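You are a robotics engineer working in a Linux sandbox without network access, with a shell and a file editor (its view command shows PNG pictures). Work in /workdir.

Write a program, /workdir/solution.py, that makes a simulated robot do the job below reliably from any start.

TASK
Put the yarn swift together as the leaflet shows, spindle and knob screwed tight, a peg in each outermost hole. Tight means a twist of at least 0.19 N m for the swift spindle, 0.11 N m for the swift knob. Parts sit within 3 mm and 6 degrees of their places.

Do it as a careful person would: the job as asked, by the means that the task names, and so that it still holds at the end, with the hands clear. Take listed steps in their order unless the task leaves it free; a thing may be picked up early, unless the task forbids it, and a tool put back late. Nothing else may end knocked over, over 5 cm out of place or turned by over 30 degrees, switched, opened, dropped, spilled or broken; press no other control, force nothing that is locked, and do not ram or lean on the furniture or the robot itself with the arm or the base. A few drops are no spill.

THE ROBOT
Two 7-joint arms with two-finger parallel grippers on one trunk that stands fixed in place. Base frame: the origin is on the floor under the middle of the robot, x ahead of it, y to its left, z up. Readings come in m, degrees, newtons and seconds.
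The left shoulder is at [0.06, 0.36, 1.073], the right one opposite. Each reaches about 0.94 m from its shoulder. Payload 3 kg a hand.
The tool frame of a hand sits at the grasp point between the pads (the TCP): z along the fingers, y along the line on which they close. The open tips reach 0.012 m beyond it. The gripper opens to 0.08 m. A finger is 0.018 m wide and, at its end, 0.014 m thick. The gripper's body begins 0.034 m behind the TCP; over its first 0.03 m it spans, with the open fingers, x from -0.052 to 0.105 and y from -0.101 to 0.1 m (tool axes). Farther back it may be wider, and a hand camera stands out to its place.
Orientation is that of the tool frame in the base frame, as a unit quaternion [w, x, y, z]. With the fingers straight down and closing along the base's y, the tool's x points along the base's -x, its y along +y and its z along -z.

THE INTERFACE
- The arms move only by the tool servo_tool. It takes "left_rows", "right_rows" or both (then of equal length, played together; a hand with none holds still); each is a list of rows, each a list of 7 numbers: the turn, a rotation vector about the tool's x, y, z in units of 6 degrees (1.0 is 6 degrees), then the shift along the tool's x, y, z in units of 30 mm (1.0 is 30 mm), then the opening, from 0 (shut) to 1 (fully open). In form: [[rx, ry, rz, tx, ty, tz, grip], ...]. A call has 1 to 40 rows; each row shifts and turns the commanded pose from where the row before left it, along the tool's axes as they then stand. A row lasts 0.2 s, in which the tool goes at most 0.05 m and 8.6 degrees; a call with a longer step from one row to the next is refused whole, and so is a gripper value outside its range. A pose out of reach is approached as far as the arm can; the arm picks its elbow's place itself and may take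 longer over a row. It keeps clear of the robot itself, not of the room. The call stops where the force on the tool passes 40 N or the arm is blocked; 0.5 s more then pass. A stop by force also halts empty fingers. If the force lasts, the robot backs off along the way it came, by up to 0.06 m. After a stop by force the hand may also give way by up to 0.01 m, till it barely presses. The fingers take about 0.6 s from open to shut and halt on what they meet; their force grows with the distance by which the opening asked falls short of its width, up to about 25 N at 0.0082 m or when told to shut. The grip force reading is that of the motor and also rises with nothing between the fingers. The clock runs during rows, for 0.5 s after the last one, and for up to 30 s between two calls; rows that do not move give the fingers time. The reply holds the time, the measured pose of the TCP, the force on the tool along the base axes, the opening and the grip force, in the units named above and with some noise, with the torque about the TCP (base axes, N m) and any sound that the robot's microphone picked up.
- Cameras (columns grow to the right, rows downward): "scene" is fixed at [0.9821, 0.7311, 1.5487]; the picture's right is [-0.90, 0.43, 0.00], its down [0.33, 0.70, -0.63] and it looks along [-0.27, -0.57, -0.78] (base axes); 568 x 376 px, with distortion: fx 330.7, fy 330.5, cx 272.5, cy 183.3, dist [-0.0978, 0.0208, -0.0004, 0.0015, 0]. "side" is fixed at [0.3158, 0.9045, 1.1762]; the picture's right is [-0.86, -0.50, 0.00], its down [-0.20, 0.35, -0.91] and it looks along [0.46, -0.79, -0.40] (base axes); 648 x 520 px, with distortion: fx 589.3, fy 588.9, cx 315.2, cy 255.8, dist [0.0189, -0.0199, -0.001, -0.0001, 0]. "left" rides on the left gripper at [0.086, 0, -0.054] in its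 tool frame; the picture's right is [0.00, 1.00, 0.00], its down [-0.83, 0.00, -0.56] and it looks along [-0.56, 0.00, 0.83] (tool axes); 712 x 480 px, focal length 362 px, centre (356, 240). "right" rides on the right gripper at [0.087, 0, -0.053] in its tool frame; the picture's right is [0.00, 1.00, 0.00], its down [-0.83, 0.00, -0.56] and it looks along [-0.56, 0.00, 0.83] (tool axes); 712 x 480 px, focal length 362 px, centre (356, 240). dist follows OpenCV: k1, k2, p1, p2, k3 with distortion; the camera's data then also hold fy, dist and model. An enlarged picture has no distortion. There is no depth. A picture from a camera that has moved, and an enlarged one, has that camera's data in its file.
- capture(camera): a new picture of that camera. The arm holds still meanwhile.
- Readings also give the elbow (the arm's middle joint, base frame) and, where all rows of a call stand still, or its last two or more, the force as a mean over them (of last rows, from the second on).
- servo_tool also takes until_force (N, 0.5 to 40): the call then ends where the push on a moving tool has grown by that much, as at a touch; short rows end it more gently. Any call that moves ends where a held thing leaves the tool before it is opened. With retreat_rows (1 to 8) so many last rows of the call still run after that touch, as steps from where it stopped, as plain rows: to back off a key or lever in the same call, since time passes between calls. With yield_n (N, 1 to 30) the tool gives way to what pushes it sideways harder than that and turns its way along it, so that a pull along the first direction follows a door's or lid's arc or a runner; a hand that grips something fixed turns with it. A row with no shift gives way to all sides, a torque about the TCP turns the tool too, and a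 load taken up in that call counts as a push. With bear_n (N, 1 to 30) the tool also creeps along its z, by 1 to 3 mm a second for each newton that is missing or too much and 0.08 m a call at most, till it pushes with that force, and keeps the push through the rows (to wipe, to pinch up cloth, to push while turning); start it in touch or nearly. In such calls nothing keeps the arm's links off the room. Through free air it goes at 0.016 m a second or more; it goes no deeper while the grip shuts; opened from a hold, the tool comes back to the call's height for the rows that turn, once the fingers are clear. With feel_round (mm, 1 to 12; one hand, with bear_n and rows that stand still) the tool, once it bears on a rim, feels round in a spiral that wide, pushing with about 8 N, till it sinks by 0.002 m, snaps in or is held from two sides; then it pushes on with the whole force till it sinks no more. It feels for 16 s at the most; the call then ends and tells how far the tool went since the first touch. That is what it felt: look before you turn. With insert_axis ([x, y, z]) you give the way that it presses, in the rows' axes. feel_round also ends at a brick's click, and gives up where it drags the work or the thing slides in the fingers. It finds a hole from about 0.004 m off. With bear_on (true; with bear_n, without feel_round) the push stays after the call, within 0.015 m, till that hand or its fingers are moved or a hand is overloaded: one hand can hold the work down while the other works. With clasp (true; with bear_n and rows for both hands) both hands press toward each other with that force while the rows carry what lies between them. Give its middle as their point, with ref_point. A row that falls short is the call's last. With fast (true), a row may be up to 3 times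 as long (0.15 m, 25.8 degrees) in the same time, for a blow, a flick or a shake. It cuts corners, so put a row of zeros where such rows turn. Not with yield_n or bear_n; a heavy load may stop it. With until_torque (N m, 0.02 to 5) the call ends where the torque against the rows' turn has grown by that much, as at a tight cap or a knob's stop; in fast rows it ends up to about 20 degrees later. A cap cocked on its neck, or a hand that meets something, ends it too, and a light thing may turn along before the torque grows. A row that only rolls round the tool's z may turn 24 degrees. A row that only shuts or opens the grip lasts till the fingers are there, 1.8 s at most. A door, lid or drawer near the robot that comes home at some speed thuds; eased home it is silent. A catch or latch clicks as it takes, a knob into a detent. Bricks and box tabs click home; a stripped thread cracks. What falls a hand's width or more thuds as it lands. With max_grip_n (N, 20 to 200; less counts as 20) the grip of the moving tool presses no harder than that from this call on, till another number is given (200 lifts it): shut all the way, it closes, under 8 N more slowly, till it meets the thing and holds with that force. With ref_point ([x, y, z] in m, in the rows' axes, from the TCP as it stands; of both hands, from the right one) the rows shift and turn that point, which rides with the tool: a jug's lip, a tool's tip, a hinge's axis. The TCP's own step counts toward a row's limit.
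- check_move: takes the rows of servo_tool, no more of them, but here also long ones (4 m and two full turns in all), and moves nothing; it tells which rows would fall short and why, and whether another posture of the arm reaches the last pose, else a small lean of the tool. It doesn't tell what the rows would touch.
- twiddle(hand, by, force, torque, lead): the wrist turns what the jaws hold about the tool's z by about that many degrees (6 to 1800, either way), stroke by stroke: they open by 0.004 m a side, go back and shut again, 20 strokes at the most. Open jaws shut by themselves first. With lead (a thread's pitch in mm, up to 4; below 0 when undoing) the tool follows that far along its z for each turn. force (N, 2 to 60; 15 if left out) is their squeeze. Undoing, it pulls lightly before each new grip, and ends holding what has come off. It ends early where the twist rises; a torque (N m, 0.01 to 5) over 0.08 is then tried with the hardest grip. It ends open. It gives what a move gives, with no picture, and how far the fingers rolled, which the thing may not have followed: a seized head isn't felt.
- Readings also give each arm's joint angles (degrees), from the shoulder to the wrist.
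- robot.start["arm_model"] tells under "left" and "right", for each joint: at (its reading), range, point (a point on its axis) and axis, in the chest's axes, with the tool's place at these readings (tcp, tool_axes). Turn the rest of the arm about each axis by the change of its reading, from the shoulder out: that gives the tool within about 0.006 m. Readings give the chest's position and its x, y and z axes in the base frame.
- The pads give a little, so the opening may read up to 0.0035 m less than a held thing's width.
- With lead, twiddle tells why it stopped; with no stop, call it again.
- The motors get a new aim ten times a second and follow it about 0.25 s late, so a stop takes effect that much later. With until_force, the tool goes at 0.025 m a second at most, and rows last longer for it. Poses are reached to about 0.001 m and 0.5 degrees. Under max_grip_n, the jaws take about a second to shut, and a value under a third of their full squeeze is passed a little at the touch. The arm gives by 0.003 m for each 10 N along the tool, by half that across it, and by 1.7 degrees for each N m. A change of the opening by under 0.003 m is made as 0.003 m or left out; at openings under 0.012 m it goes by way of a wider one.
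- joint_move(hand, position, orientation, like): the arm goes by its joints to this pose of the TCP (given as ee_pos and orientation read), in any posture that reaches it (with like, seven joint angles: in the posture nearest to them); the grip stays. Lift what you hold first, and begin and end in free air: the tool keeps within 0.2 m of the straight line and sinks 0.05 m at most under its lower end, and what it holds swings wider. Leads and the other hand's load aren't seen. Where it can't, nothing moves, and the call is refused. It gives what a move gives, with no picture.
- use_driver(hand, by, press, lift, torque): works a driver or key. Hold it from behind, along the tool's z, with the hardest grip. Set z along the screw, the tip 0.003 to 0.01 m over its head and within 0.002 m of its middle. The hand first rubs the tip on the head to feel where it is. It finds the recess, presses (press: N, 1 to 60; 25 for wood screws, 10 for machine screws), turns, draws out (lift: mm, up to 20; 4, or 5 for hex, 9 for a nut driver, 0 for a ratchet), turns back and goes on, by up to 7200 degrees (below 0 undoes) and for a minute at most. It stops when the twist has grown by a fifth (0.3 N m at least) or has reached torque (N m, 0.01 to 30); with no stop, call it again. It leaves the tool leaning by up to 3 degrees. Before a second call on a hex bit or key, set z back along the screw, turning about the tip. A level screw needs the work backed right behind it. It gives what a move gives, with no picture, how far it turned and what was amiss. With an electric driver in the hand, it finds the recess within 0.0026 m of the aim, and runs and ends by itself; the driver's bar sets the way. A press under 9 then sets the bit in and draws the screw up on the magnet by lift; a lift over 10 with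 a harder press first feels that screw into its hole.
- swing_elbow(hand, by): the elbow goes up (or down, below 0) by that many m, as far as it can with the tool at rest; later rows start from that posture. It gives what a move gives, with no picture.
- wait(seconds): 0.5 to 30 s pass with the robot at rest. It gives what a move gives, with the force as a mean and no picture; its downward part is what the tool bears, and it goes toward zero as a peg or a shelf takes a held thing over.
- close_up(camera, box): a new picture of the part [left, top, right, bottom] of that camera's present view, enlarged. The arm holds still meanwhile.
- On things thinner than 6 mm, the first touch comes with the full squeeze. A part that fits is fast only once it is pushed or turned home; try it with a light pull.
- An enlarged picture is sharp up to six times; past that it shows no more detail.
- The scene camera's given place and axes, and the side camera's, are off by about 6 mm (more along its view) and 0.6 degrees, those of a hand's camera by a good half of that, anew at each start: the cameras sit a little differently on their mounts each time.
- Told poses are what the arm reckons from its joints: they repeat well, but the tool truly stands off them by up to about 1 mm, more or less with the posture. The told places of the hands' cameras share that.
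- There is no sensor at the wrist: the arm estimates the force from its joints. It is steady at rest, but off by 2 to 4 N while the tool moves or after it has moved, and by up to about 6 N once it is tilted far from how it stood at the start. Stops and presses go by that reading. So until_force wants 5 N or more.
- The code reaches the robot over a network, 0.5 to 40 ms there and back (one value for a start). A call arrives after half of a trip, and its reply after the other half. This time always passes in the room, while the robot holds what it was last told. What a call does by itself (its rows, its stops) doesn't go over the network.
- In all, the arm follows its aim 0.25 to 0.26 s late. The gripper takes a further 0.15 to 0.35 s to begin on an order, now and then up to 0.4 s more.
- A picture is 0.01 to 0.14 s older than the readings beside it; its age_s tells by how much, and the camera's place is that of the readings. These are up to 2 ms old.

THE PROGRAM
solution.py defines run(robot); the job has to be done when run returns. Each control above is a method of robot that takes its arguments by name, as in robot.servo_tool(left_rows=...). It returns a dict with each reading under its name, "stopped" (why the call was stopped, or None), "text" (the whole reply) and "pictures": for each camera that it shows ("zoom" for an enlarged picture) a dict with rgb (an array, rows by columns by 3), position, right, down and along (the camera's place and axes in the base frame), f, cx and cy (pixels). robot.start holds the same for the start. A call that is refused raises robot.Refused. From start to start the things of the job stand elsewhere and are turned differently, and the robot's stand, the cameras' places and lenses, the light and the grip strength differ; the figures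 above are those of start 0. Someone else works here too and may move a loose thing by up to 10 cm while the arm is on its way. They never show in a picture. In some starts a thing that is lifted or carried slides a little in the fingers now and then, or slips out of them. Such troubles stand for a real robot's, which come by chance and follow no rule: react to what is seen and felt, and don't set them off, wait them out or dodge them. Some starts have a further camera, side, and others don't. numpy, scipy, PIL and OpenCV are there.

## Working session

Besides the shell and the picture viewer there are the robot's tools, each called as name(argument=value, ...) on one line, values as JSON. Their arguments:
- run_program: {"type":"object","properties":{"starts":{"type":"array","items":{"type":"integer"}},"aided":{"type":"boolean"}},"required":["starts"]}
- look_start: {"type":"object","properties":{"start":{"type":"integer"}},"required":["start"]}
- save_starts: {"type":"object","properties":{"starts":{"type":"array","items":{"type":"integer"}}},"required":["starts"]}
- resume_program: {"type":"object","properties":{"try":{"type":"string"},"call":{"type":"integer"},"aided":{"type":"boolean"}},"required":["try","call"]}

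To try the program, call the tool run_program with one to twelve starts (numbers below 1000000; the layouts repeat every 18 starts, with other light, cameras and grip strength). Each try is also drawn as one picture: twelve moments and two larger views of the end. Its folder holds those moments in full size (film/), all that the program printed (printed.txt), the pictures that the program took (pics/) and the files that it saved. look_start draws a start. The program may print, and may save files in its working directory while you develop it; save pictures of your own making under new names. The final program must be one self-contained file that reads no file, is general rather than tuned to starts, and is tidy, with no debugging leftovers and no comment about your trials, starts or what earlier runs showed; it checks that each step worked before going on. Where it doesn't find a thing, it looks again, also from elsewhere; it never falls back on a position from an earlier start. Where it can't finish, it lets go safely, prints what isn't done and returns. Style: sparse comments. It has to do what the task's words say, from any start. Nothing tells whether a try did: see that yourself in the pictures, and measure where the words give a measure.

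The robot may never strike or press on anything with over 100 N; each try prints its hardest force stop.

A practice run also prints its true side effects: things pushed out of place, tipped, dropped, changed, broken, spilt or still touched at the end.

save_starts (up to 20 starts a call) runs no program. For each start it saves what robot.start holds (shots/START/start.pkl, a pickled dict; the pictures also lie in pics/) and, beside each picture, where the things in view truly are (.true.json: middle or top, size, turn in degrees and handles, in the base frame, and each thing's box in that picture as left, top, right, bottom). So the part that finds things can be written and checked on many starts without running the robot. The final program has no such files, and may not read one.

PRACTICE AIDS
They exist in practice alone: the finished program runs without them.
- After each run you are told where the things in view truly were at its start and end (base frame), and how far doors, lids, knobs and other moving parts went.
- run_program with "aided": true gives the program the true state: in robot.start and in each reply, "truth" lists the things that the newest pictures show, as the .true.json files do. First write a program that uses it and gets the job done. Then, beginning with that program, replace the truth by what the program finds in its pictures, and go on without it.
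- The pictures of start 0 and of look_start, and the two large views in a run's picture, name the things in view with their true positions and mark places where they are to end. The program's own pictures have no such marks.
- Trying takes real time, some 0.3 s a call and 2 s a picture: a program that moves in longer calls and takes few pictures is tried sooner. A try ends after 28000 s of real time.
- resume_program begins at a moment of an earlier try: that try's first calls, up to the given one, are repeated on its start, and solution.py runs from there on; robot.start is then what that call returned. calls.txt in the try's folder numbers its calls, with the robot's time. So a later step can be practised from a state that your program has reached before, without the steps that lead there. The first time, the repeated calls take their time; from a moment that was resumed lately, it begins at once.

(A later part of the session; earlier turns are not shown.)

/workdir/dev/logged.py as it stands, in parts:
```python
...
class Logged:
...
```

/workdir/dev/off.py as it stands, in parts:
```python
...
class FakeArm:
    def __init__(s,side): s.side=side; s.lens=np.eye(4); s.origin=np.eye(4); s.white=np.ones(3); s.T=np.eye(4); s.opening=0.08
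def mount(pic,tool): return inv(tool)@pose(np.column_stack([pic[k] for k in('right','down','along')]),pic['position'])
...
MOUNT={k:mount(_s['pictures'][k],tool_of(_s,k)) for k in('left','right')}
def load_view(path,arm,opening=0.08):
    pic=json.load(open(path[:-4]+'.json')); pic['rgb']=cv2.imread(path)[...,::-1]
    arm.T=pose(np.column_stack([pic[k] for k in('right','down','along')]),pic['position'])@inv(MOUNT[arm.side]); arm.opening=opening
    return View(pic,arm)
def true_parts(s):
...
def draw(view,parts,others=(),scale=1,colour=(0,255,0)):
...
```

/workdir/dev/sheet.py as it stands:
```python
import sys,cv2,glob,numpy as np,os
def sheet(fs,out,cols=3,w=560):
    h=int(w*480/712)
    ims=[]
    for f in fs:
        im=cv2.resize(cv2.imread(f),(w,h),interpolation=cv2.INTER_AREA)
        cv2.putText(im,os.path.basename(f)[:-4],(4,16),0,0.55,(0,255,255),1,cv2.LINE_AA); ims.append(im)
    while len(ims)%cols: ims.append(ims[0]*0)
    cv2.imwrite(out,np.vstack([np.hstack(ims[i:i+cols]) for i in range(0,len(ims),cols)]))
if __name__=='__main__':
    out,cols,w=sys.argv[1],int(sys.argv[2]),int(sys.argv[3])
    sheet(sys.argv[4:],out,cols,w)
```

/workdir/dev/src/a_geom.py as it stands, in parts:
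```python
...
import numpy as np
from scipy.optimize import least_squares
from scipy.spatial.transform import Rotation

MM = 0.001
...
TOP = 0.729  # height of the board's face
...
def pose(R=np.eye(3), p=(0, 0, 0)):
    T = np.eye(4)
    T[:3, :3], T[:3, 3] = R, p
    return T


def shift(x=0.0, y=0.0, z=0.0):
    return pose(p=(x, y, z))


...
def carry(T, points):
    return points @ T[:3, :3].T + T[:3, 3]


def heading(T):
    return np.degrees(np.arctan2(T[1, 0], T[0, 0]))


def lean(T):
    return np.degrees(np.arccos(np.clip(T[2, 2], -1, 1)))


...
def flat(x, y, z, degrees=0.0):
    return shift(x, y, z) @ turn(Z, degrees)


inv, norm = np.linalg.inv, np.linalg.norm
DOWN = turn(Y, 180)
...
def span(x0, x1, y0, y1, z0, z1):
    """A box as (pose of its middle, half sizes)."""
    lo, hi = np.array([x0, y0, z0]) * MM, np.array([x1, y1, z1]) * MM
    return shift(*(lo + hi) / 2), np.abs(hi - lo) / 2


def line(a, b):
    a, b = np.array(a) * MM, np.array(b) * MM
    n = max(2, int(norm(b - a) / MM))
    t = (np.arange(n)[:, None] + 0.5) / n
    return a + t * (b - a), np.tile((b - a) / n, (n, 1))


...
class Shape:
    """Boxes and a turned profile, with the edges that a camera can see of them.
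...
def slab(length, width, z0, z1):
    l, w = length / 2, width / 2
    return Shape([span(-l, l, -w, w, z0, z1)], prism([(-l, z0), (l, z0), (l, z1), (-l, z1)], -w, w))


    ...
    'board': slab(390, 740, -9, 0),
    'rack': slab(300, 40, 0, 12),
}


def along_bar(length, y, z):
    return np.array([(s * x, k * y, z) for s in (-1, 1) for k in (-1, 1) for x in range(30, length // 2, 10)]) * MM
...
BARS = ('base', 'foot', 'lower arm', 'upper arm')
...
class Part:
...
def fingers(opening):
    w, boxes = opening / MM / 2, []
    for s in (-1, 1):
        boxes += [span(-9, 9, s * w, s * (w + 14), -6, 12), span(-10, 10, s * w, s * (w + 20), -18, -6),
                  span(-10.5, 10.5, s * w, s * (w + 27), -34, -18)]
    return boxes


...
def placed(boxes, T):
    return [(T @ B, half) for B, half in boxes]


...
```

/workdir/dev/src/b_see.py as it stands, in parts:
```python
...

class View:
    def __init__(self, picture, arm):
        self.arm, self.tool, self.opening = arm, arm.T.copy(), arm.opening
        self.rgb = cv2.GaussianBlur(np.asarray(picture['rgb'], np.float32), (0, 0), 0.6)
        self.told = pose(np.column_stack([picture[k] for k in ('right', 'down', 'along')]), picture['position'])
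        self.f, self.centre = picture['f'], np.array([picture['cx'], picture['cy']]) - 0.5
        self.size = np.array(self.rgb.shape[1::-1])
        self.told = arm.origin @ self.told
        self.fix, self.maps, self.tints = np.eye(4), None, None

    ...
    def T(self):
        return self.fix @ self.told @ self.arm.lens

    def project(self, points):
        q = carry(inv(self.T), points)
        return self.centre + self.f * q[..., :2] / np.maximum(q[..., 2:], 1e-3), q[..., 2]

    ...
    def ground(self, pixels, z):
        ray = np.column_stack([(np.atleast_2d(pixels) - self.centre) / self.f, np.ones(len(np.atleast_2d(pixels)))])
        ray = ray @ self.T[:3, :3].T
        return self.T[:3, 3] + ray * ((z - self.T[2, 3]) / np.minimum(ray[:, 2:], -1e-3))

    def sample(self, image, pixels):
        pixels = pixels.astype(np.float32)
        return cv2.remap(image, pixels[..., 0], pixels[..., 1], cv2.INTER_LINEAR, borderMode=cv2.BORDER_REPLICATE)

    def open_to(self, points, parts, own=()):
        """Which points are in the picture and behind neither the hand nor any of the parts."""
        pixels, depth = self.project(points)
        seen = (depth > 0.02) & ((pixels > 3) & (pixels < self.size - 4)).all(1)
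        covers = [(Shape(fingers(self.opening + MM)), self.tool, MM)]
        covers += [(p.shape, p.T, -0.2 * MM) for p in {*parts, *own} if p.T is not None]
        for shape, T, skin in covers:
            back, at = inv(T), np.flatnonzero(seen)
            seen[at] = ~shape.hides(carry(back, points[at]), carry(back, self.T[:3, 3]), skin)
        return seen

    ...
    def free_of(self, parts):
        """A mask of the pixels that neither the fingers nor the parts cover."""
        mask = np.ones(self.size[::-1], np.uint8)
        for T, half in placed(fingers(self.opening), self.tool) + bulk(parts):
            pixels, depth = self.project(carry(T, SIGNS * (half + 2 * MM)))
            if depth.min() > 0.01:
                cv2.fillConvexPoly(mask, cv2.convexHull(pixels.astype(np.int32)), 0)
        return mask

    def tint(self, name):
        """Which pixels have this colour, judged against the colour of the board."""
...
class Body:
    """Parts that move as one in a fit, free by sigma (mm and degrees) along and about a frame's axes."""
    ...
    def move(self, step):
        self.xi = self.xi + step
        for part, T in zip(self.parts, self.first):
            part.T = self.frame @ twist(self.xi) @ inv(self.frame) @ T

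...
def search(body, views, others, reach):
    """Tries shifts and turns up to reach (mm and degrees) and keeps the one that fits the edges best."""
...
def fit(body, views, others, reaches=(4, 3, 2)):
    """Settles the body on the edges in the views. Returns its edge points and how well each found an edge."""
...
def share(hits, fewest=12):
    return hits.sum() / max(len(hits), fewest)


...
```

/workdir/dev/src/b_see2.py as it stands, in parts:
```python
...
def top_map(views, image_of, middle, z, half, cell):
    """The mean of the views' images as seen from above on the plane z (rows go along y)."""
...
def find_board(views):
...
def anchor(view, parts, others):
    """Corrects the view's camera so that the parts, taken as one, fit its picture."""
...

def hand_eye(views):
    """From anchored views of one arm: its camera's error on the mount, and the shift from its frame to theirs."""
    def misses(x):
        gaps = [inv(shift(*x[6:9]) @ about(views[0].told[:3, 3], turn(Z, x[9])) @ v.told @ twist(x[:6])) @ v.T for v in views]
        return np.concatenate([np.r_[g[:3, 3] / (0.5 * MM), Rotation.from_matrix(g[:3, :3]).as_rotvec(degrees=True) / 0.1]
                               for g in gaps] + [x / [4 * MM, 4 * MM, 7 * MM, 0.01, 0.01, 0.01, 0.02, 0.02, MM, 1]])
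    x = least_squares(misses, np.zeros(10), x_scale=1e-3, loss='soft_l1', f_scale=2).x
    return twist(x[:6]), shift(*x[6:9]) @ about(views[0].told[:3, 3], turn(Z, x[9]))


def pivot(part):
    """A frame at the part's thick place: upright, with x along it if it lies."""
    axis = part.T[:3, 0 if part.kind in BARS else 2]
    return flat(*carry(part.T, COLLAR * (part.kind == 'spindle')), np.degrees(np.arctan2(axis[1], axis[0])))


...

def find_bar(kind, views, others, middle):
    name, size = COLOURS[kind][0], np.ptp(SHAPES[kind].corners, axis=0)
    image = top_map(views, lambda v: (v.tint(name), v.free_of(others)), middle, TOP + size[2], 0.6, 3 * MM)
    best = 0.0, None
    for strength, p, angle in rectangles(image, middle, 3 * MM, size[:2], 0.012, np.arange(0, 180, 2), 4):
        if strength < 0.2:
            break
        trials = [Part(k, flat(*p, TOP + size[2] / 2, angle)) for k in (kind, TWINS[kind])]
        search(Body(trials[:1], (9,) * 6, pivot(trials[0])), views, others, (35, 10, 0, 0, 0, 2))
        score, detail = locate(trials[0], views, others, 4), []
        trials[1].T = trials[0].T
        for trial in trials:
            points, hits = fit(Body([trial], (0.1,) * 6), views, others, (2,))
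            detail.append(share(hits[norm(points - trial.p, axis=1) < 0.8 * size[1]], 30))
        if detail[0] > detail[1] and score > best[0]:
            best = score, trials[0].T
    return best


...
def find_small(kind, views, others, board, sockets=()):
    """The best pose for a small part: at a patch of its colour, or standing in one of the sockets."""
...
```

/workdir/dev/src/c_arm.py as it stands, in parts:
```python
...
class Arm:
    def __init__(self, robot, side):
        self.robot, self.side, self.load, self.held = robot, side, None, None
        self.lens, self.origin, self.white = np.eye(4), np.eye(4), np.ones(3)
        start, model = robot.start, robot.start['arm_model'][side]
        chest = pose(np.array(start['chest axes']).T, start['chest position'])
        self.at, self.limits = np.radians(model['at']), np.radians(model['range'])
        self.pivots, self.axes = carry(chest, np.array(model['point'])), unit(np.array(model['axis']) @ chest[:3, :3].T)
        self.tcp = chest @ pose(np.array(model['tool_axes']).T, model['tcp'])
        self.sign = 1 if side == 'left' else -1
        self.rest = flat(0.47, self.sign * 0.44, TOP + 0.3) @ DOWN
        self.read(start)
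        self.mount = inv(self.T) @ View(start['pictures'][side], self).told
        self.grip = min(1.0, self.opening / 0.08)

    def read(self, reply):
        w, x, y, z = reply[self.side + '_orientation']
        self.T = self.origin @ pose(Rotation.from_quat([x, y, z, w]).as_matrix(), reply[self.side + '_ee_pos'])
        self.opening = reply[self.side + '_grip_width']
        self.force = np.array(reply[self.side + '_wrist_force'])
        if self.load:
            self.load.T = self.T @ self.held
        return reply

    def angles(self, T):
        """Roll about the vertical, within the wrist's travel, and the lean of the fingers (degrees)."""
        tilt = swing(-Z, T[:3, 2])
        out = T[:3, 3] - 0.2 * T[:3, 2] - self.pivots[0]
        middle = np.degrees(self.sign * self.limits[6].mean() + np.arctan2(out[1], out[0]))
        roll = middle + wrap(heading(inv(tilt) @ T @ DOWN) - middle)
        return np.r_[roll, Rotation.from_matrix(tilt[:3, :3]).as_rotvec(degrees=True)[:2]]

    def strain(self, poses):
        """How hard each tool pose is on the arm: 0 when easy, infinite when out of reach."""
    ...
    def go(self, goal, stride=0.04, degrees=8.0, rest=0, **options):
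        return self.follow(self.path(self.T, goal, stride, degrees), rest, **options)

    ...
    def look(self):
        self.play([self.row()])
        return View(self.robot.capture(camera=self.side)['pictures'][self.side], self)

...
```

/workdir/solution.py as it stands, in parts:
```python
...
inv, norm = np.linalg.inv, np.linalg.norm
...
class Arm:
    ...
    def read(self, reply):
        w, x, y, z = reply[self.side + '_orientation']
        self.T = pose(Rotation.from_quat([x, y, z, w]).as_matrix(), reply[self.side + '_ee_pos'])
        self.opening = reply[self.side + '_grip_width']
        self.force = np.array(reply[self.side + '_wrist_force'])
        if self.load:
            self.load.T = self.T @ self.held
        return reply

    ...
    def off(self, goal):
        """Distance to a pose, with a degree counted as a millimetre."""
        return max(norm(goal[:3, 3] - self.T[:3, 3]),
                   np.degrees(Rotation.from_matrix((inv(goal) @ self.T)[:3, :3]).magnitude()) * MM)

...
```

```bash
cd /workdir; python3 - <<'E'
import re
s=open('dev/src/a_geom.py').read()
s=s.replace("""    'rack': slab(300, 40, 0, 12),
}""","""    'rack': slab(300, 40, 0, 12),
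    'pads': Shape([span(0, 0, 0, 0, 99, 99)], [line(np.multiply(a, (1, s, 1)), np.multiply(b, (1, s, 1))) for s in (-1, 1) for a, b in (
        ((8, 42, 10.15), (8, 52, 10.15)), ((8.8, 41, -5.5), (8.8, 48, -5.5)), ((-8.8, 41, -5.5), (-8.8, 46, -5.5)),
        ((-8.8, 40, -5), (-8.8, 40, 0)), ((8.8, 49.25, -5), (8.8, 49.25, 7)), ((8.8, 54.2, -5), (8.8, 54.2, 7)))]),
}""")
open('dev/src/a_geom.py','w').write(s)
s=open('dev/src/b_see.py').read()
s=s.replace("""        covers = [(Shape(fingers(self.opening + MM)), self.tool, MM)]
""","""        covers = [(Shape(fingers(self.opening + MM)), self.tool, MM)] * all(p.kind != 'pads' for p in own)
""")
s=s.replace("""        pixels = pixels.astype(np.float32)
""","""        pixels = pixels.astype(np.float32)
        if not pixels.size:
            return np.zeros(pixels.shape[:-1] + image.shape[2:], np.float32)
""")
open('dev/src/b_see.py','w').write(s)
E
cat > dev/t9.py <<'E'
exec(open('/workdir/dev/off.py').read())
log=pickle.load(open('runs/021_start2/log.pkl','rb'))
def calpads(v,sig=(5,5,5,0.01,0.01,0.01),first=True):
    p=Part('pads',v.tool.copy()); b=Body([p],sig,v.tool)
    if first: search(b,[v],[],(10,10,12,0,0,0))
    pts,hits=fit(b,[v],[],(4,3,2,2))
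    v.arm.lens=inv(v.told)@v.tool@inv(p.T)@v.told@v.arm.lens
    return share(hits)
def show(T): return np.r_[T[:3,3]*1000,Rotation.from_matrix(T[:3,:3]).as_rotvec(degrees=True)].round(2)
for side in('left','right'):
    a=FakeArm(side); V=[]
    for l in log:
        if l[1]==side and l[0]=='cal':
            a.T=l[2]; a.opening=l[3]; V.append(View(l[4],a))
    for v in V:
        a.lens=np.eye(4); s=calpads(v,(5,5,5,0.3,0.3,0.3)); print(side,'pads',show(a.lens),round(s,2),v.tool[:3,3],Arm.angles.__name__ and v.T[:3,2])
    parts=[p for p in true_parts(2) if p.kind in('board','rack')+BARS]
    for v in V:
        b=Body(parts,(8,8,8,1,1,1),shift(*v.ground(v.centre,TOP)[0])); search(b,[v],[],(8,8,4,0,0,0)); s=share(fit(b,[v],[],(8,6,4,3,2))[1])
        Rw=Rotation.from_rotvec(b.xi[3:]); print('  all  ',(b.xi[:3]*1000).round(1),np.degrees(b.xi[3:]).round(2),'in cam',(v.T[:3,:3].T@np.degrees(b.xi[3:])).round(2),round(s,2),end=' | ')
        b.move(-b.xi)
        b=Body(parts[:0]+[p for p in parts if p.kind in('board','rack')],(8,8,8,1,1,1),shift(*v.ground(v.centre,TOP)[0])); search(b,[v],parts,(8,8,4,0,0,0)); s=share(fit(b,[v],parts,(8,6,4,3,2))[1])
        print('board',(b.xi[:3]*1000).round(1),np.degrees(b.xi[3:]).round(2),round(s,2)); b.move(-b.xi)
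    for v in V: anchor(v,parts,[])
    L,O=hand_eye(V); print('hand_eye',show(L),show(O))
    a.lens=L
    for v in V: v.fix=np.eye(4)
    calpads(V[0]); print('then pads',show(a.lens))
E
python3 dev/t9.py
```

```text
left pads [-1.06 -0.18 -4.02  0.03 -0.04 -0.08] 0.97 [0.55 0.25 1.05] [ 0.563 -0.001 -0.826]
left pads [-1.31  0.24 -3.29  0.01 -0.01 -0.02] 0.92 [0.699 0.178 0.934] [ 0.284  0.487 -0.826]
left pads [-0.99 -0.17 -3.82  0.04 -0.05 -0.14] 0.95 [0.636 0.2   0.866] [ 0.809  0.    -0.587]
left pads [-1.8  -0.8  -4.21  0.02 -0.06 -0.13] 0.96 [0.721 0.283 0.935] [ 0.002 -0.563 -0.827]
left pads [-2.14  0.18 -4.25 -0.02 -0.07 -0.16] 0.98 [0.693 0.213 0.949] [-0.063 -0.099 -0.993]
left pads [-1.58 -0.45 -4.2  -0.01 -0.08 -0.21] 0.93 [0.721 0.196 0.852] [-0.    -0.562 -0.827]
  all   [ 1.2 -0.2 -0. ] [-0.07 -0.15 -0.06] in cam [-0.15 -0.09  0.01] 0.86 | board [ 1.2 -0.6 -0.2] [-0.04 -0.16 -0.06] 0.75
  all   [ 1.2 -0.1  0. ] [ 0.3  -0.24 -0.04] in cam [-0.38 -0.07 -0.  ] 0.95 | board [ 0.9  3.1 -0.3] [ 0.09 -0.3  -0.11] 0.97
  all   [ 0.4 -0.9  0.1] [-0.01 -0.18 -0.07] in cam [-0.18 -0.07  0.03] 0.96 | board [-0.2 -1.3  0.7] [-0.04 -0.01 -0.03] 0.95
  all   [ 0.4 -1.4 -0.8] [-0.18 -0.06  0.04] in cam [-0.18  0.07 -0.01] 0.91 | board [ 0.5 -1.9 -0.8] [-0.13 -0.01  0.05] 0.96
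  all   [ 0.3 -0.5 -0.4] [-0.    0.03 -0.03] in cam [-0.03 -0.    0.03] 0.92 | board [ 0.3 -2.1 -1.3] [ 0.04 -0.02 -0.03] 0.98
  all   [ 0.2 -1.1 -1. ] [-0.15 -0.08 -0.06] in cam [-0.15  0.03  0.1 ] 0.9 | board [ 0.9 -1.1 -0.7] [-0.11  0.1  -0.04] 0.97
hand_eye [-1.29  0.11 -4.6   0.16 -0.15 -0.1 ] [ 0.59 -1.42  0.28  0.    0.    0.17]
then pads [-0.87  0.02 -4.11  0.16 -0.15 -0.1 ]
right pads [ 0.09 -0.48 -1.87  0.03  0.09  0.17] 0.95 [ 0.553 -0.119  1.047] [ 0.558 -0.005 -0.83 ]
right pads [-0.52 -0.76 -1.99 -0.    0.09  0.19] 0.94 [ 0.679 -0.048  0.937] [ 0.29  -0.487 -0.824]
right pads [ 0.36 -0.41 -2.09  0.02  0.1   0.21] 0.98 [ 0.614 -0.099  0.885] [ 0.797  0.091 -0.597]
right pads [ 0.33  0.12 -1.5   0.    0.11  0.22] 0.94 [ 0.719 -0.133  0.935] [-0.003  0.561 -0.828]
right pads [-0.77 -0.08 -2.01 -0.02  0.09  0.17] 0.98 [ 0.707 -0.111  0.96 ] [-0.071 -0.211 -0.975]
  all   [ 0.9 -1.9 -0.4] [-0.07  0.02  0.09] in cam [ 0.02 -0.01 -0.12] 0.83 | board [ 1.9 -2.4 -2.9] [-0.07 -0.4   0.11] 0.77
  all   [ 0.4 -1.3  0.3] [0.01 0.03 0.16] in cam [ 0.02  0.07 -0.14] 0.92 | board [ 0.3 -1.6  0. ] [ 0.04 -0.09  0.22] 0.9
  all   [ 1.1 -1.7  0.1] [-0.23 -0.02  0.03] in cam [-0.01 -0.12 -0.2 ] 0.89 | board [ 1.5 -2.  -0.5] [-0.23 -0.18  0.09] 0.86
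  all   [ 1.6 -0.9 -0.6] [-0.12 -0.33  0.1 ] in cam [ 0.12 -0.22 -0.27] 0.92 | board [ 1.4 -0.9 -0.9] [-0.17 -0.43  0.09] 0.9
  all   [0.4 0.7 0.2] [ 0.16 -0.27  0.28] in cam [ 0.35  0.07 -0.22] 0.86 | board [0.7 0.6 0.1] [ 0.23 -0.09  0.22] 0.84
hand_eye [ 0.24 -0.63 -2.5  -0.1   0.06  0.44] [-0.27 -0.59 -0.22  0.    0.    0.11]
then pads [ 0.44 -0.75 -1.68 -0.1   0.06  0.44]
```

```bash
cd /workdir; python3 - <<'E'
s=open('dev/src/b_see.py').read()
s=s.replace("""        self.arm, self.tool, self.opening = arm, arm.T.copy(), arm.opening
""","""        self.arm, self.opening = arm, arm.opening
""")
s=s.replace("""        self.told = pose(np.column_stack([picture[k] for k in ('right', 'down', 'along')]), picture['position'])
""","""        self.told = camera_pose(picture)
        self.tool = self.told @ inv(arm.mount)
""")
s=s.replace("""        self.told = arm.origin @ self.told
""","")
s=s.replace("""class View:""","""def camera_pose(picture):
    R = Rotation.from_matrix(np.column_stack([picture[k] for k in ('right', 'down', 'along')]))
    return pose(R.as_matrix(), picture['position'])


class View:""")
s=s.replace("covers = [(Shape(fingers(self.opening + MM)), self.tool, MM)]","covers = [(Shape(fingers(self.opening + MM)), self.fix @ self.tool, MM)]")
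s=s.replace("placed(fingers(self.opening), self.tool)","placed(fingers(self.opening), self.fix @ self.tool)")
open('dev/src/b_see.py','w').write(s)
s=open('dev/src/b_see2.py').read()
a=s.index('def hand_eye'); b=s.index('def pivot')
s=s[:a]+'''def calibrate(view):
    """Finds how the camera sits on its mount from the open finger pads, and returns how well they fit."""
    pads = Part('pads', view.tool)
    body = Body([pads], (5, 5, 5, 0.3, 0.3, 0.3), view.tool)
    search(body, [view], [], (11, 11, 13, 0, 0, 0))
    score = share(fit(body, [view], [], (4, 3, 2, 2))[1])
    if score > 0.7:
        view.arm.lens = inv(view.told) @ view.tool @ inv(pads.T) @ view.T
    return score


'''+s[b:]
open('dev/src/b_see2.py','w').write(s)
s=open('dev/src/a_geom.py').read()
s=s.replace("from scipy.optimize import least_squares\n","")
open('dev/src/a_geom.py','w').write(s)
s=open('dev/src/c_arm.py').read()
s=s.replace("self.lens, self.origin, self.white = np.eye(4), np.eye(4), np.ones(3)","self.lens, self.white = np.eye(4), np.ones(3)")
s=s.replace("View(start['pictures'][side], self).told","camera_pose(start['pictures'][side])")
s=s.replace("self.T = self.origin @ pose(","self.T = pose(")
open('dev/src/c_arm.py','w').write(s)
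s=open('dev/off.py').read()
s=s.replace("s.origin=np.eye(4); ","s.mount=MOUNT[side]; ")
open('dev/off.py','w').write(s)
E
cat > dev/exp3.py <<'E'

def run(robot):
    robot=Logged(robot)
    L,R=Arm(robot,'left'),Arm(robot,'right')
    for a,poses in((L,[flat(0.6,0.33,1.06),flat(0.74,0.44,1.02,-90)]),(R,[flat(0.6,-0.03,1.06),flat(0.74,-0.19,1.02,90)])):
        for T in poses:
            T=T@DOWN
            st=a.strain([T])[0]; a.go(T); v=a.look()
            print(a.side,'strain %.1f off %.1f'%(st,a.off(T)*1000),'cal %.2f'%calibrate(v),(a.lens[:3,3]*1000).round(2),Rotation.from_matrix(a.lens[:3,:3]).as_rotvec(degrees=True).round(2))
        a.go(a.rest)
E
cat dev/src/[a-y]_*.py dev/logged.py dev/exp3.py > solution.py; python3 -c "import ast;ast.parse(open('solution.py').read())"
```

```text
(no output)
```

run_program(starts=[6,12,15])

```text
start 6: the program ran to its end; ended at 18 s after 14 calls; force stops 0; side effects: none; picture: runs/023_start6/film.png
truly, at the start (base frame, m): cross foot middle [0.755, -0.077, 0.74], turned 0.0 degrees; spacer ring middle [0.555, 0.329, 0.738], turned 63.0 degrees; lower arm middle [0.755, 0.418, 0.738], turned 0.0 degrees; upper arm middle [0.755, 0.493, 0.738], turned 0.0 degrees; yarn peg middle [0.695, -0.162, 0.774], turned -90.0 degrees; yarn peg middle [0.755, -0.162, 0.774], turned -90.0 degrees; yarn peg middle [0.815, -0.162, 0.774], turned -90.0 degrees; yarn peg middle [0.875, -0.162, 0.774], turned -90.0 degrees; swift spindle middle [0.771, -0.008, 0.74], turned -120.0 degrees; swift knob middle [0.581, -0.075, 0.74], turned -103.0 degrees; swift base middle [0.755, 0.168, 0.74], turned -90.0 degrees; swift board middle [0.755, 0.168, 0.73], turned -90.0 degrees
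truly, at the end (base frame, m): cross foot middle [0.755, -0.077, 0.74], turned 0.0 degrees; spacer ring middle [0.555, 0.329, 0.738], turned 63.0 degrees; lower arm middle [0.755, 0.418, 0.738], turned 0.0 degrees; upper arm middle [0.755, 0.493, 0.738], turned 0.0 degrees; yarn peg middle [0.695, -0.162, 0.774], turned -90.0 degrees; yarn peg middle [0.755, -0.162, 0.774], turned -90.0 degrees; yarn peg middle [0.815, -0.162, 0.774], turned -90.0 degrees; yarn peg middle [0.875, -0.162, 0.774], turned -90.0 degrees; swift spindle middle [0.771, -0.008, 0.74], turned -120.0 degrees; swift knob middle [0.581, -0.075, 0.74], turned -103.0 degrees
left strain 0.0 off 0.6 cal 0.95 [ 2.25 -1.37 -4.19] [ 0.01 -0.04 -0.08]
left strain 0.0 off 1.3 cal 0.96 [ 2.27 -1.38 -4.16] [ 0.01 -0.06 -0.06]
right strain 0.0 off 0.3 cal 0.95 [ 1.4  -2.37 -0.36] [0.03 0.05 0.07]
right strain 0.0 off 1.0 cal 0.96 [ 1.35 -2.39 -0.47] [0.05 0.04 0.06]

start 12: the program ran to its end; ended at 20 s after 14 calls; force stops 0; side effects: none; picture: runs/023_start12/film.png
truly, at the start (base frame, m): cross foot middle [0.828, -0.003, 0.74], turned 88.0 degrees; spacer ring middle [0.626, 0.22, 0.739], turned -93.0 degrees; lower arm middle [0.755, 0.418, 0.738], turned 0.0 degrees; upper arm middle [0.755, 0.493, 0.738], turned 0.0 degrees; yarn peg middle [0.695, -0.162, 0.774], turned -90.0 degrees; yarn peg middle [0.755, -0.162, 0.774], turned -90.0 degrees; yarn peg middle [0.815, -0.162, 0.774], turned -90.0 degrees; yarn peg middle [0.875, -0.162, 0.774], turned -90.0 degrees; swift spindle middle [0.591, -0.143, 0.74], turned 31.0 degrees; swift knob middle [0.587, -0.069, 0.74], turned -89.0 degrees; swift base middle [0.755, 0.168, 0.74], turned -90.0 degrees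; swift board middle [0.755, 0.168, 0.73], turned -90.0 degrees
truly, at the end (base frame, m): cross foot middle [0.828, -0.003, 0.74], turned 88.0 degrees; spacer ring middle [0.626, 0.22, 0.739], turned -93.0 degrees; lower arm middle [0.755, 0.418, 0.738], turned 0.0 degrees; upper arm middle [0.755, 0.493, 0.738], turned 0.0 degrees; yarn peg middle [0.695, -0.162, 0.774], turned -90.0 degrees; yarn peg middle [0.755, -0.162, 0.774], turned -90.0 degrees; yarn peg middle [0.815, -0.162, 0.774], turned -90.0 degrees; yarn peg middle [0.875, -0.162, 0.774], turned -90.0 degrees; swift spindle middle [0.591, -0.143, 0.74], turned 31.0 degrees; swift knob middle [0.587, -0.069, 0.74], turned -89.0 degrees
left strain 0.0 off 0.6 cal 0.91 [ 2.59  4.29 -3.17] [0.01 0.06 0.11]
left strain 0.0 off 0.5 cal 0.93 [ 2.58  4.23 -3.09] [0.02 0.1  0.18]
right strain 0.0 off 0.4 cal 0.92 [ 1.41 -2.29 -2.01] [ 0.01 -0.06 -0.15]
right strain 0.0 off 0.7 cal 0.92 [ 1.34 -2.34 -2.16] [ 0.02 -0.09 -0.2 ]

start 15: the program ran to its end; ended at 19 s after 14 calls; force stops 0; side effects: none; picture: runs/023_start15/film.png
truly, at the start (base frame, m): cross foot middle [0.755, -0.027, 0.74], turned 0.0 degrees; spacer ring middle [0.63, 0.357, 0.739], turned 149.0 degrees; lower arm middle [0.755, 0.468, 0.738], turned 0.0 degrees; upper arm middle [0.746, 0.535, 0.738], turned 0.0 degrees; yarn peg middle [0.695, -0.112, 0.774], turned -90.0 degrees; yarn peg middle [0.755, -0.112, 0.774], turned -90.0 degrees; yarn peg middle [0.815, -0.112, 0.774], turned -90.0 degrees; yarn peg middle [0.875, -0.112, 0.774], turned -90.0 degrees; swift spindle middle [0.637, -0.07, 0.74], turned -175.0 degrees; swift knob middle [0.574, 0.069, 0.74], turned -164.0 degrees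; swift base middle [0.755, 0.218, 0.74], turned -90.0 degrees; swift board middle [0.755, 0.218, 0.73], turned -90.0 degrees
truly, at the end (base frame, m): cross foot middle [0.755, -0.027, 0.74], turned 0.0 degrees; spacer ring middle [0.63, 0.357, 0.739], turned 149.0 degrees; lower arm middle [0.755, 0.468, 0.738], turned 0.0 degrees; upper arm middle [0.746, 0.535, 0.738], turned 0.0 degrees; yarn peg middle [0.695, -0.112, 0.774], turned -90.0 degrees; yarn peg middle [0.755, -0.112, 0.774], turned -90.0 degrees; yarn peg middle [0.815, -0.112, 0.774], turned -90.0 degrees; yarn peg middle [0.875, -0.112, 0.774], turned -90.0 degrees; swift spindle middle [0.637, -0.07, 0.74], turned -175.0 degrees; swift knob middle [0.574, 0.069, 0.74], turned -164.0 degrees
left strain 0.0 off 0.4 cal 0.87 [ 0.09  1.39 -7.53] [0.   0.   0.01]
left strain 0.0 off 0.5 cal 0.92 [-0.08  1.69 -8.06] [-0.01 -0.14 -0.41]
right strain 0.0 off 0.8 cal 0.96 [-2.28 -2.41  5.02] [ 0.02 -0.06 -0.11]
right strain 0.0 off 1.1 cal 0.92 [-2.33 -2.43  4.92] [ 0.03 -0.08 -0.13]
```

```bash
cd /workdir; ls runs | tail -3
```

```text
023_start12
023_start15
023_start6
```

```bash
cd /workdir; ls -la --time-style=full-iso runs/023_start*/printed.txt; python3 dev/sheet.py view/s.png 4 480 $(ls runs/023_start{6,12,15}/pics/0*.png | grep -v 000_)
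```

```text
-rw-r--r-- 1 agent agent 288 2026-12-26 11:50:34.741615315 +0000 runs/023_start12/printed.txt
-rw-r--r-- 1 agent agent 291 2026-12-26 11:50:30.713615168 +0000 runs/023_start15/printed.txt
-rw-r--r-- 1 agent agent 288 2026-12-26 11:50:31.469615195 +0000 runs/023_start6/printed.txt
```

View /workdir/view/s.png

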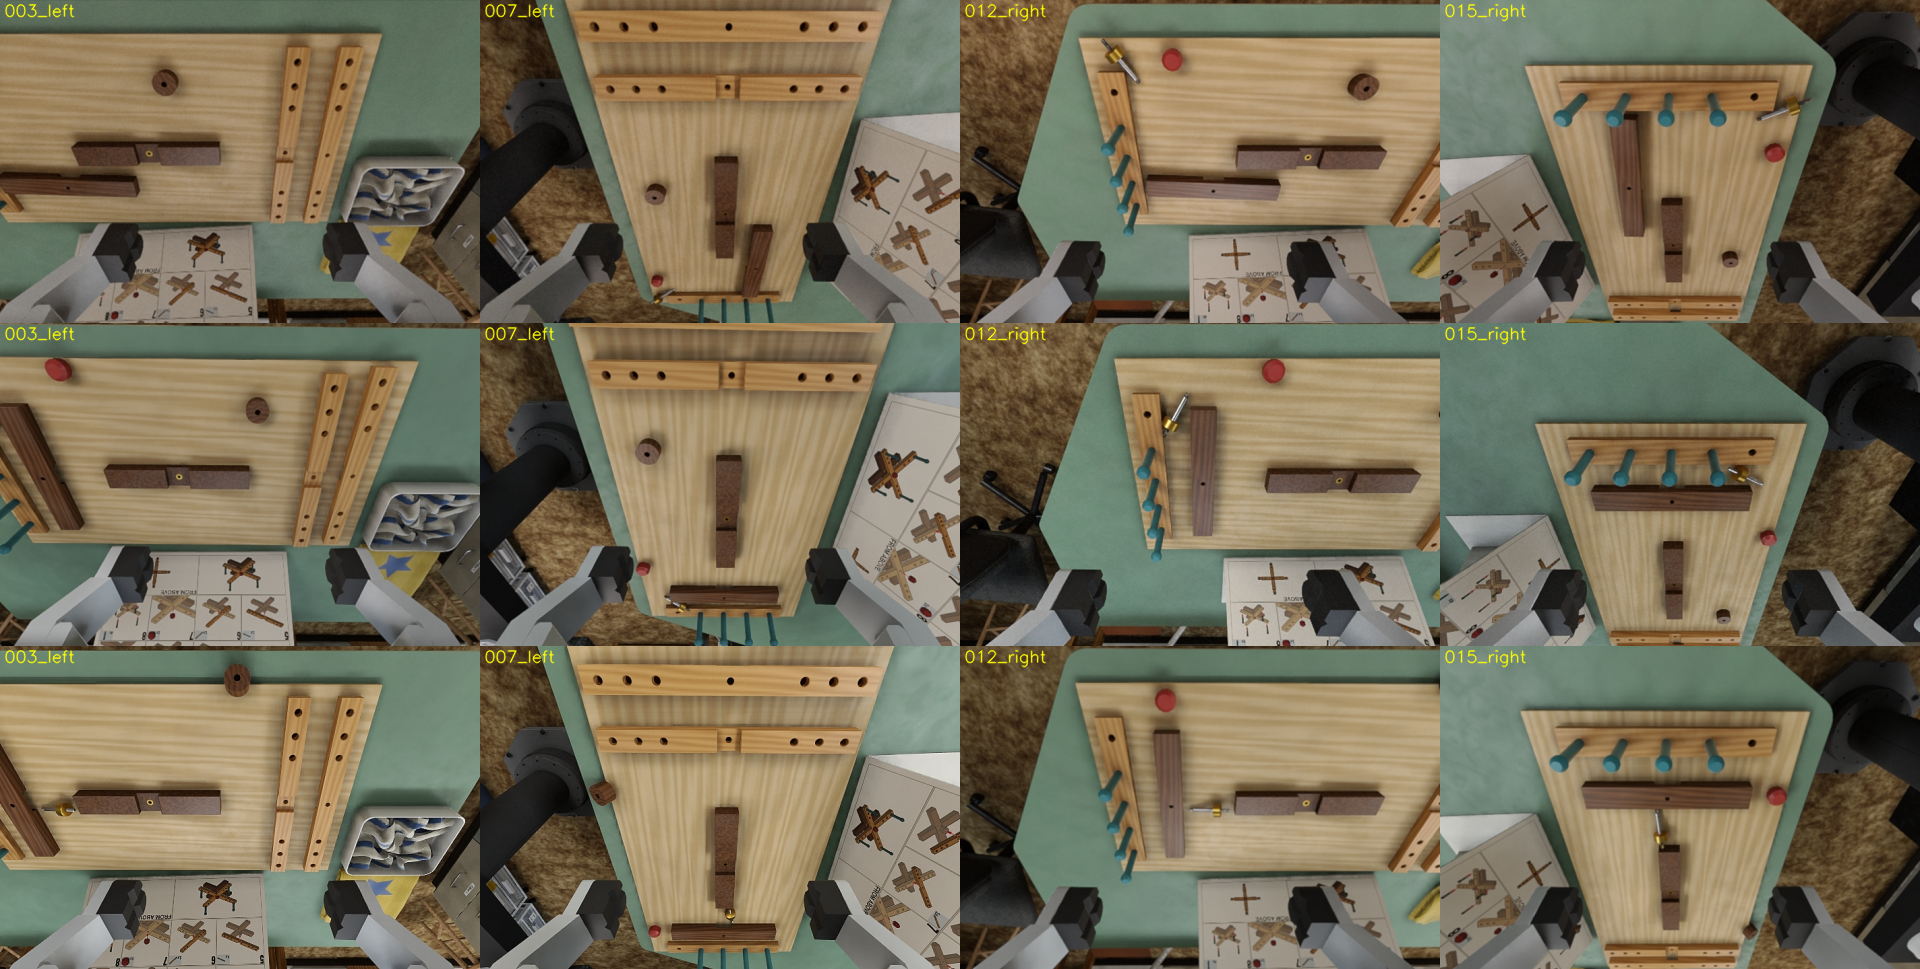

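```bash
cd /workdir; cat > dev/t6.py <<'E'
exec(open('/workdir/dev/off.py').read())
import time
def views_of(arg):
    A={k:FakeArm(k) for k in('left','right')}
    if arg.isdigit(): s=int(arg); fs=[f'shots/{s}/pics/000_{k}.png' for k in A]
    else: s=int(arg.split('start')[1]); fs=[f for f in sorted(glob.glob(f'runs/{arg}/pics/*.png')) if '/000_' not in f and 'zoom' not in f][:4]
    V=[load_view(f,A[f[:-4].split('_')[-1]]) for f in fs]
    for v in V: calibrate(v)
    return s,V
if __name__=='__main__':
  for arg in sys.argv[1:]:
    t0=time.time(); s,V=views_of(arg)
    true=true_parts(s); tb=[p for p in true if p.kind=='board'][0]
    board=Part('board',find_board(V)); rack=Part('rack',board.T@shift(y=-0.33))
    b=Body([board,rack],(20,20,0.1,0.01,0.01,2)); search(b,V,[],(20,20,0,0,0,1)); sc=share(fit(b,V,[],(8,6,4,3))[1])
    o=f'{s} board {(board.p-tb.p)[:2]*1000} {heading(board.T):.1f} {sc:.2f}'
    for v in V:
        o+=' %.2f'%anchor(v,[board,rack],[])
        P=carry(board.T,np.random.uniform(-1,1,(900,3))*[0.19,0.36,0]); P=P[v.open_to(P,[])]
        if len(P): v.arm.white=np.median(v.sample(v.rgb,v.project(P)[0][None])[0],0); v.tint('red')
    found=[rack]; W=tb.T@inv(board.T)
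    for k in BARS+('peg',)*4+('knob','spindle','ring'):
        socks=[rack.T@shift(x,0,0.045 if k=='peg' else 0.0383) for x in np.arange(-0.12,0.13,0.06)] if k in('peg','spindle') else []
        socks=[T for T in socks if all(norm(T[:3,3]-p.p)>0.02 for p in found)]
        sc,T=find_bar(k,V,found,board) if k in BARS else find_small(k,V,found,board,socks)
        if T is None: o+=f' | {k} NONE'; continue
        p=Part(k,T); found.append(p)
        tp=min([q for q in true if q.kind==k],key=lambda q:norm(q.p-carry(W,p.p)))
        e=norm(tp.p-carry(W,p.p))*1000; dl=lean(T)-tp.true['tilt']
        o+=f' | {k[:3]} {sc:.2f} {e:.0f}'+(f' L{dl:.0f}' if abs(dl)>3 else '')+('!!!' if e>4 else '')
    print(o,'%.0fs'%(time.time()-t0),flush=True)
    ims=[draw(v,found+[board],scale=1.3) for v in V]
    cv2.imwrite(f'view/d{s}.png',np.vstack([np.hstack(ims[i:i+2]) for i in range(0,len(ims),2)]))
E
sed -i 's/def find_bar(kind, views, others, middle):/def find_bar(kind, views, others, board):\n    middle = board.p/' dev/src/b_see2.py
cat > dev/t7.py <<'E'
__name__='x'; exec(open('/workdir/dev/t6.py').read())
rows=[]
for arg in sys.argv[1:]:
    s,V=views_of(arg)
    true=true_parts(s); board=[p for p in true if p.kind=='board'][0]; rack=Part('rack',board.T@shift(y=-0.33))
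    for v in V:
        anchor(v,[board,rack],[])
        P=carry(board.T,np.random.uniform(-1,1,(900,3))*[0.19,0.36,0]); P=P[v.open_to(P,[])]
        if len(P): v.arm.white=np.median(v.sample(v.rgb,v.project(P)[0][None])[0],0); v.tint('red')
    ims=[top_map(V,lambda v:(v.tint(n),v.free_of([rack])),board.p,TOP+0.02,0.5,3*MM) for n in('walnut','beech','brass')]
    rows.append((np.dstack(ims)*255).astype(np.uint8)[:,60:-60])
cv2.imwrite('view/s.png',np.vstack([np.hstack(rows[i:i+7]) for i in range(0,len(rows),7)]))
E
python3 dev/t6.py 023_start6 023_start12 023_start15 & python3 dev/t7.py 023_start6 023_start12 023_start15 $(seq 0 17); wait
```

```text
6 board [0.433 0.081] -0.1 0.64 0.83 0.95 0.90 0.75 | bas 0.93 1 | foo 0.91 0 | low 0.90 2 | upp 0.80 2 | peg 1.04 1 | peg 1.01 1 | peg 0.99 1 | peg 0.98 1 | kno 0.91 1 | spi 0.80 0 | rin 0.75 444 L-30!!! 26s
12 board [-0.578  0.117] -0.1 0.83 0.94 0.93 0.82 0.75 | bas 0.90 1 | foo 0.91 0 | low 0.79 1 | upp 0.76 1 | peg 1.04 1 | peg 1.02 1 | peg 1.01 1 | peg 1.00 1 | kno 0.90 0 | spi 0.74 1 | rin 0.91 1 20s
15 board [0.468 1.997] 0.0 0.66 0.95 0.94 0.88 0.79 | bas 0.95 1 | foo 0.92 0 | low 0.89 1 | upp 0.90 1 | peg 1.04 1 | peg 1.04 1 | peg 1.03 1 | peg 1.02 1 | kno 0.95 1 | spi 0.77 1 | rin 1.02 1 19s
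```

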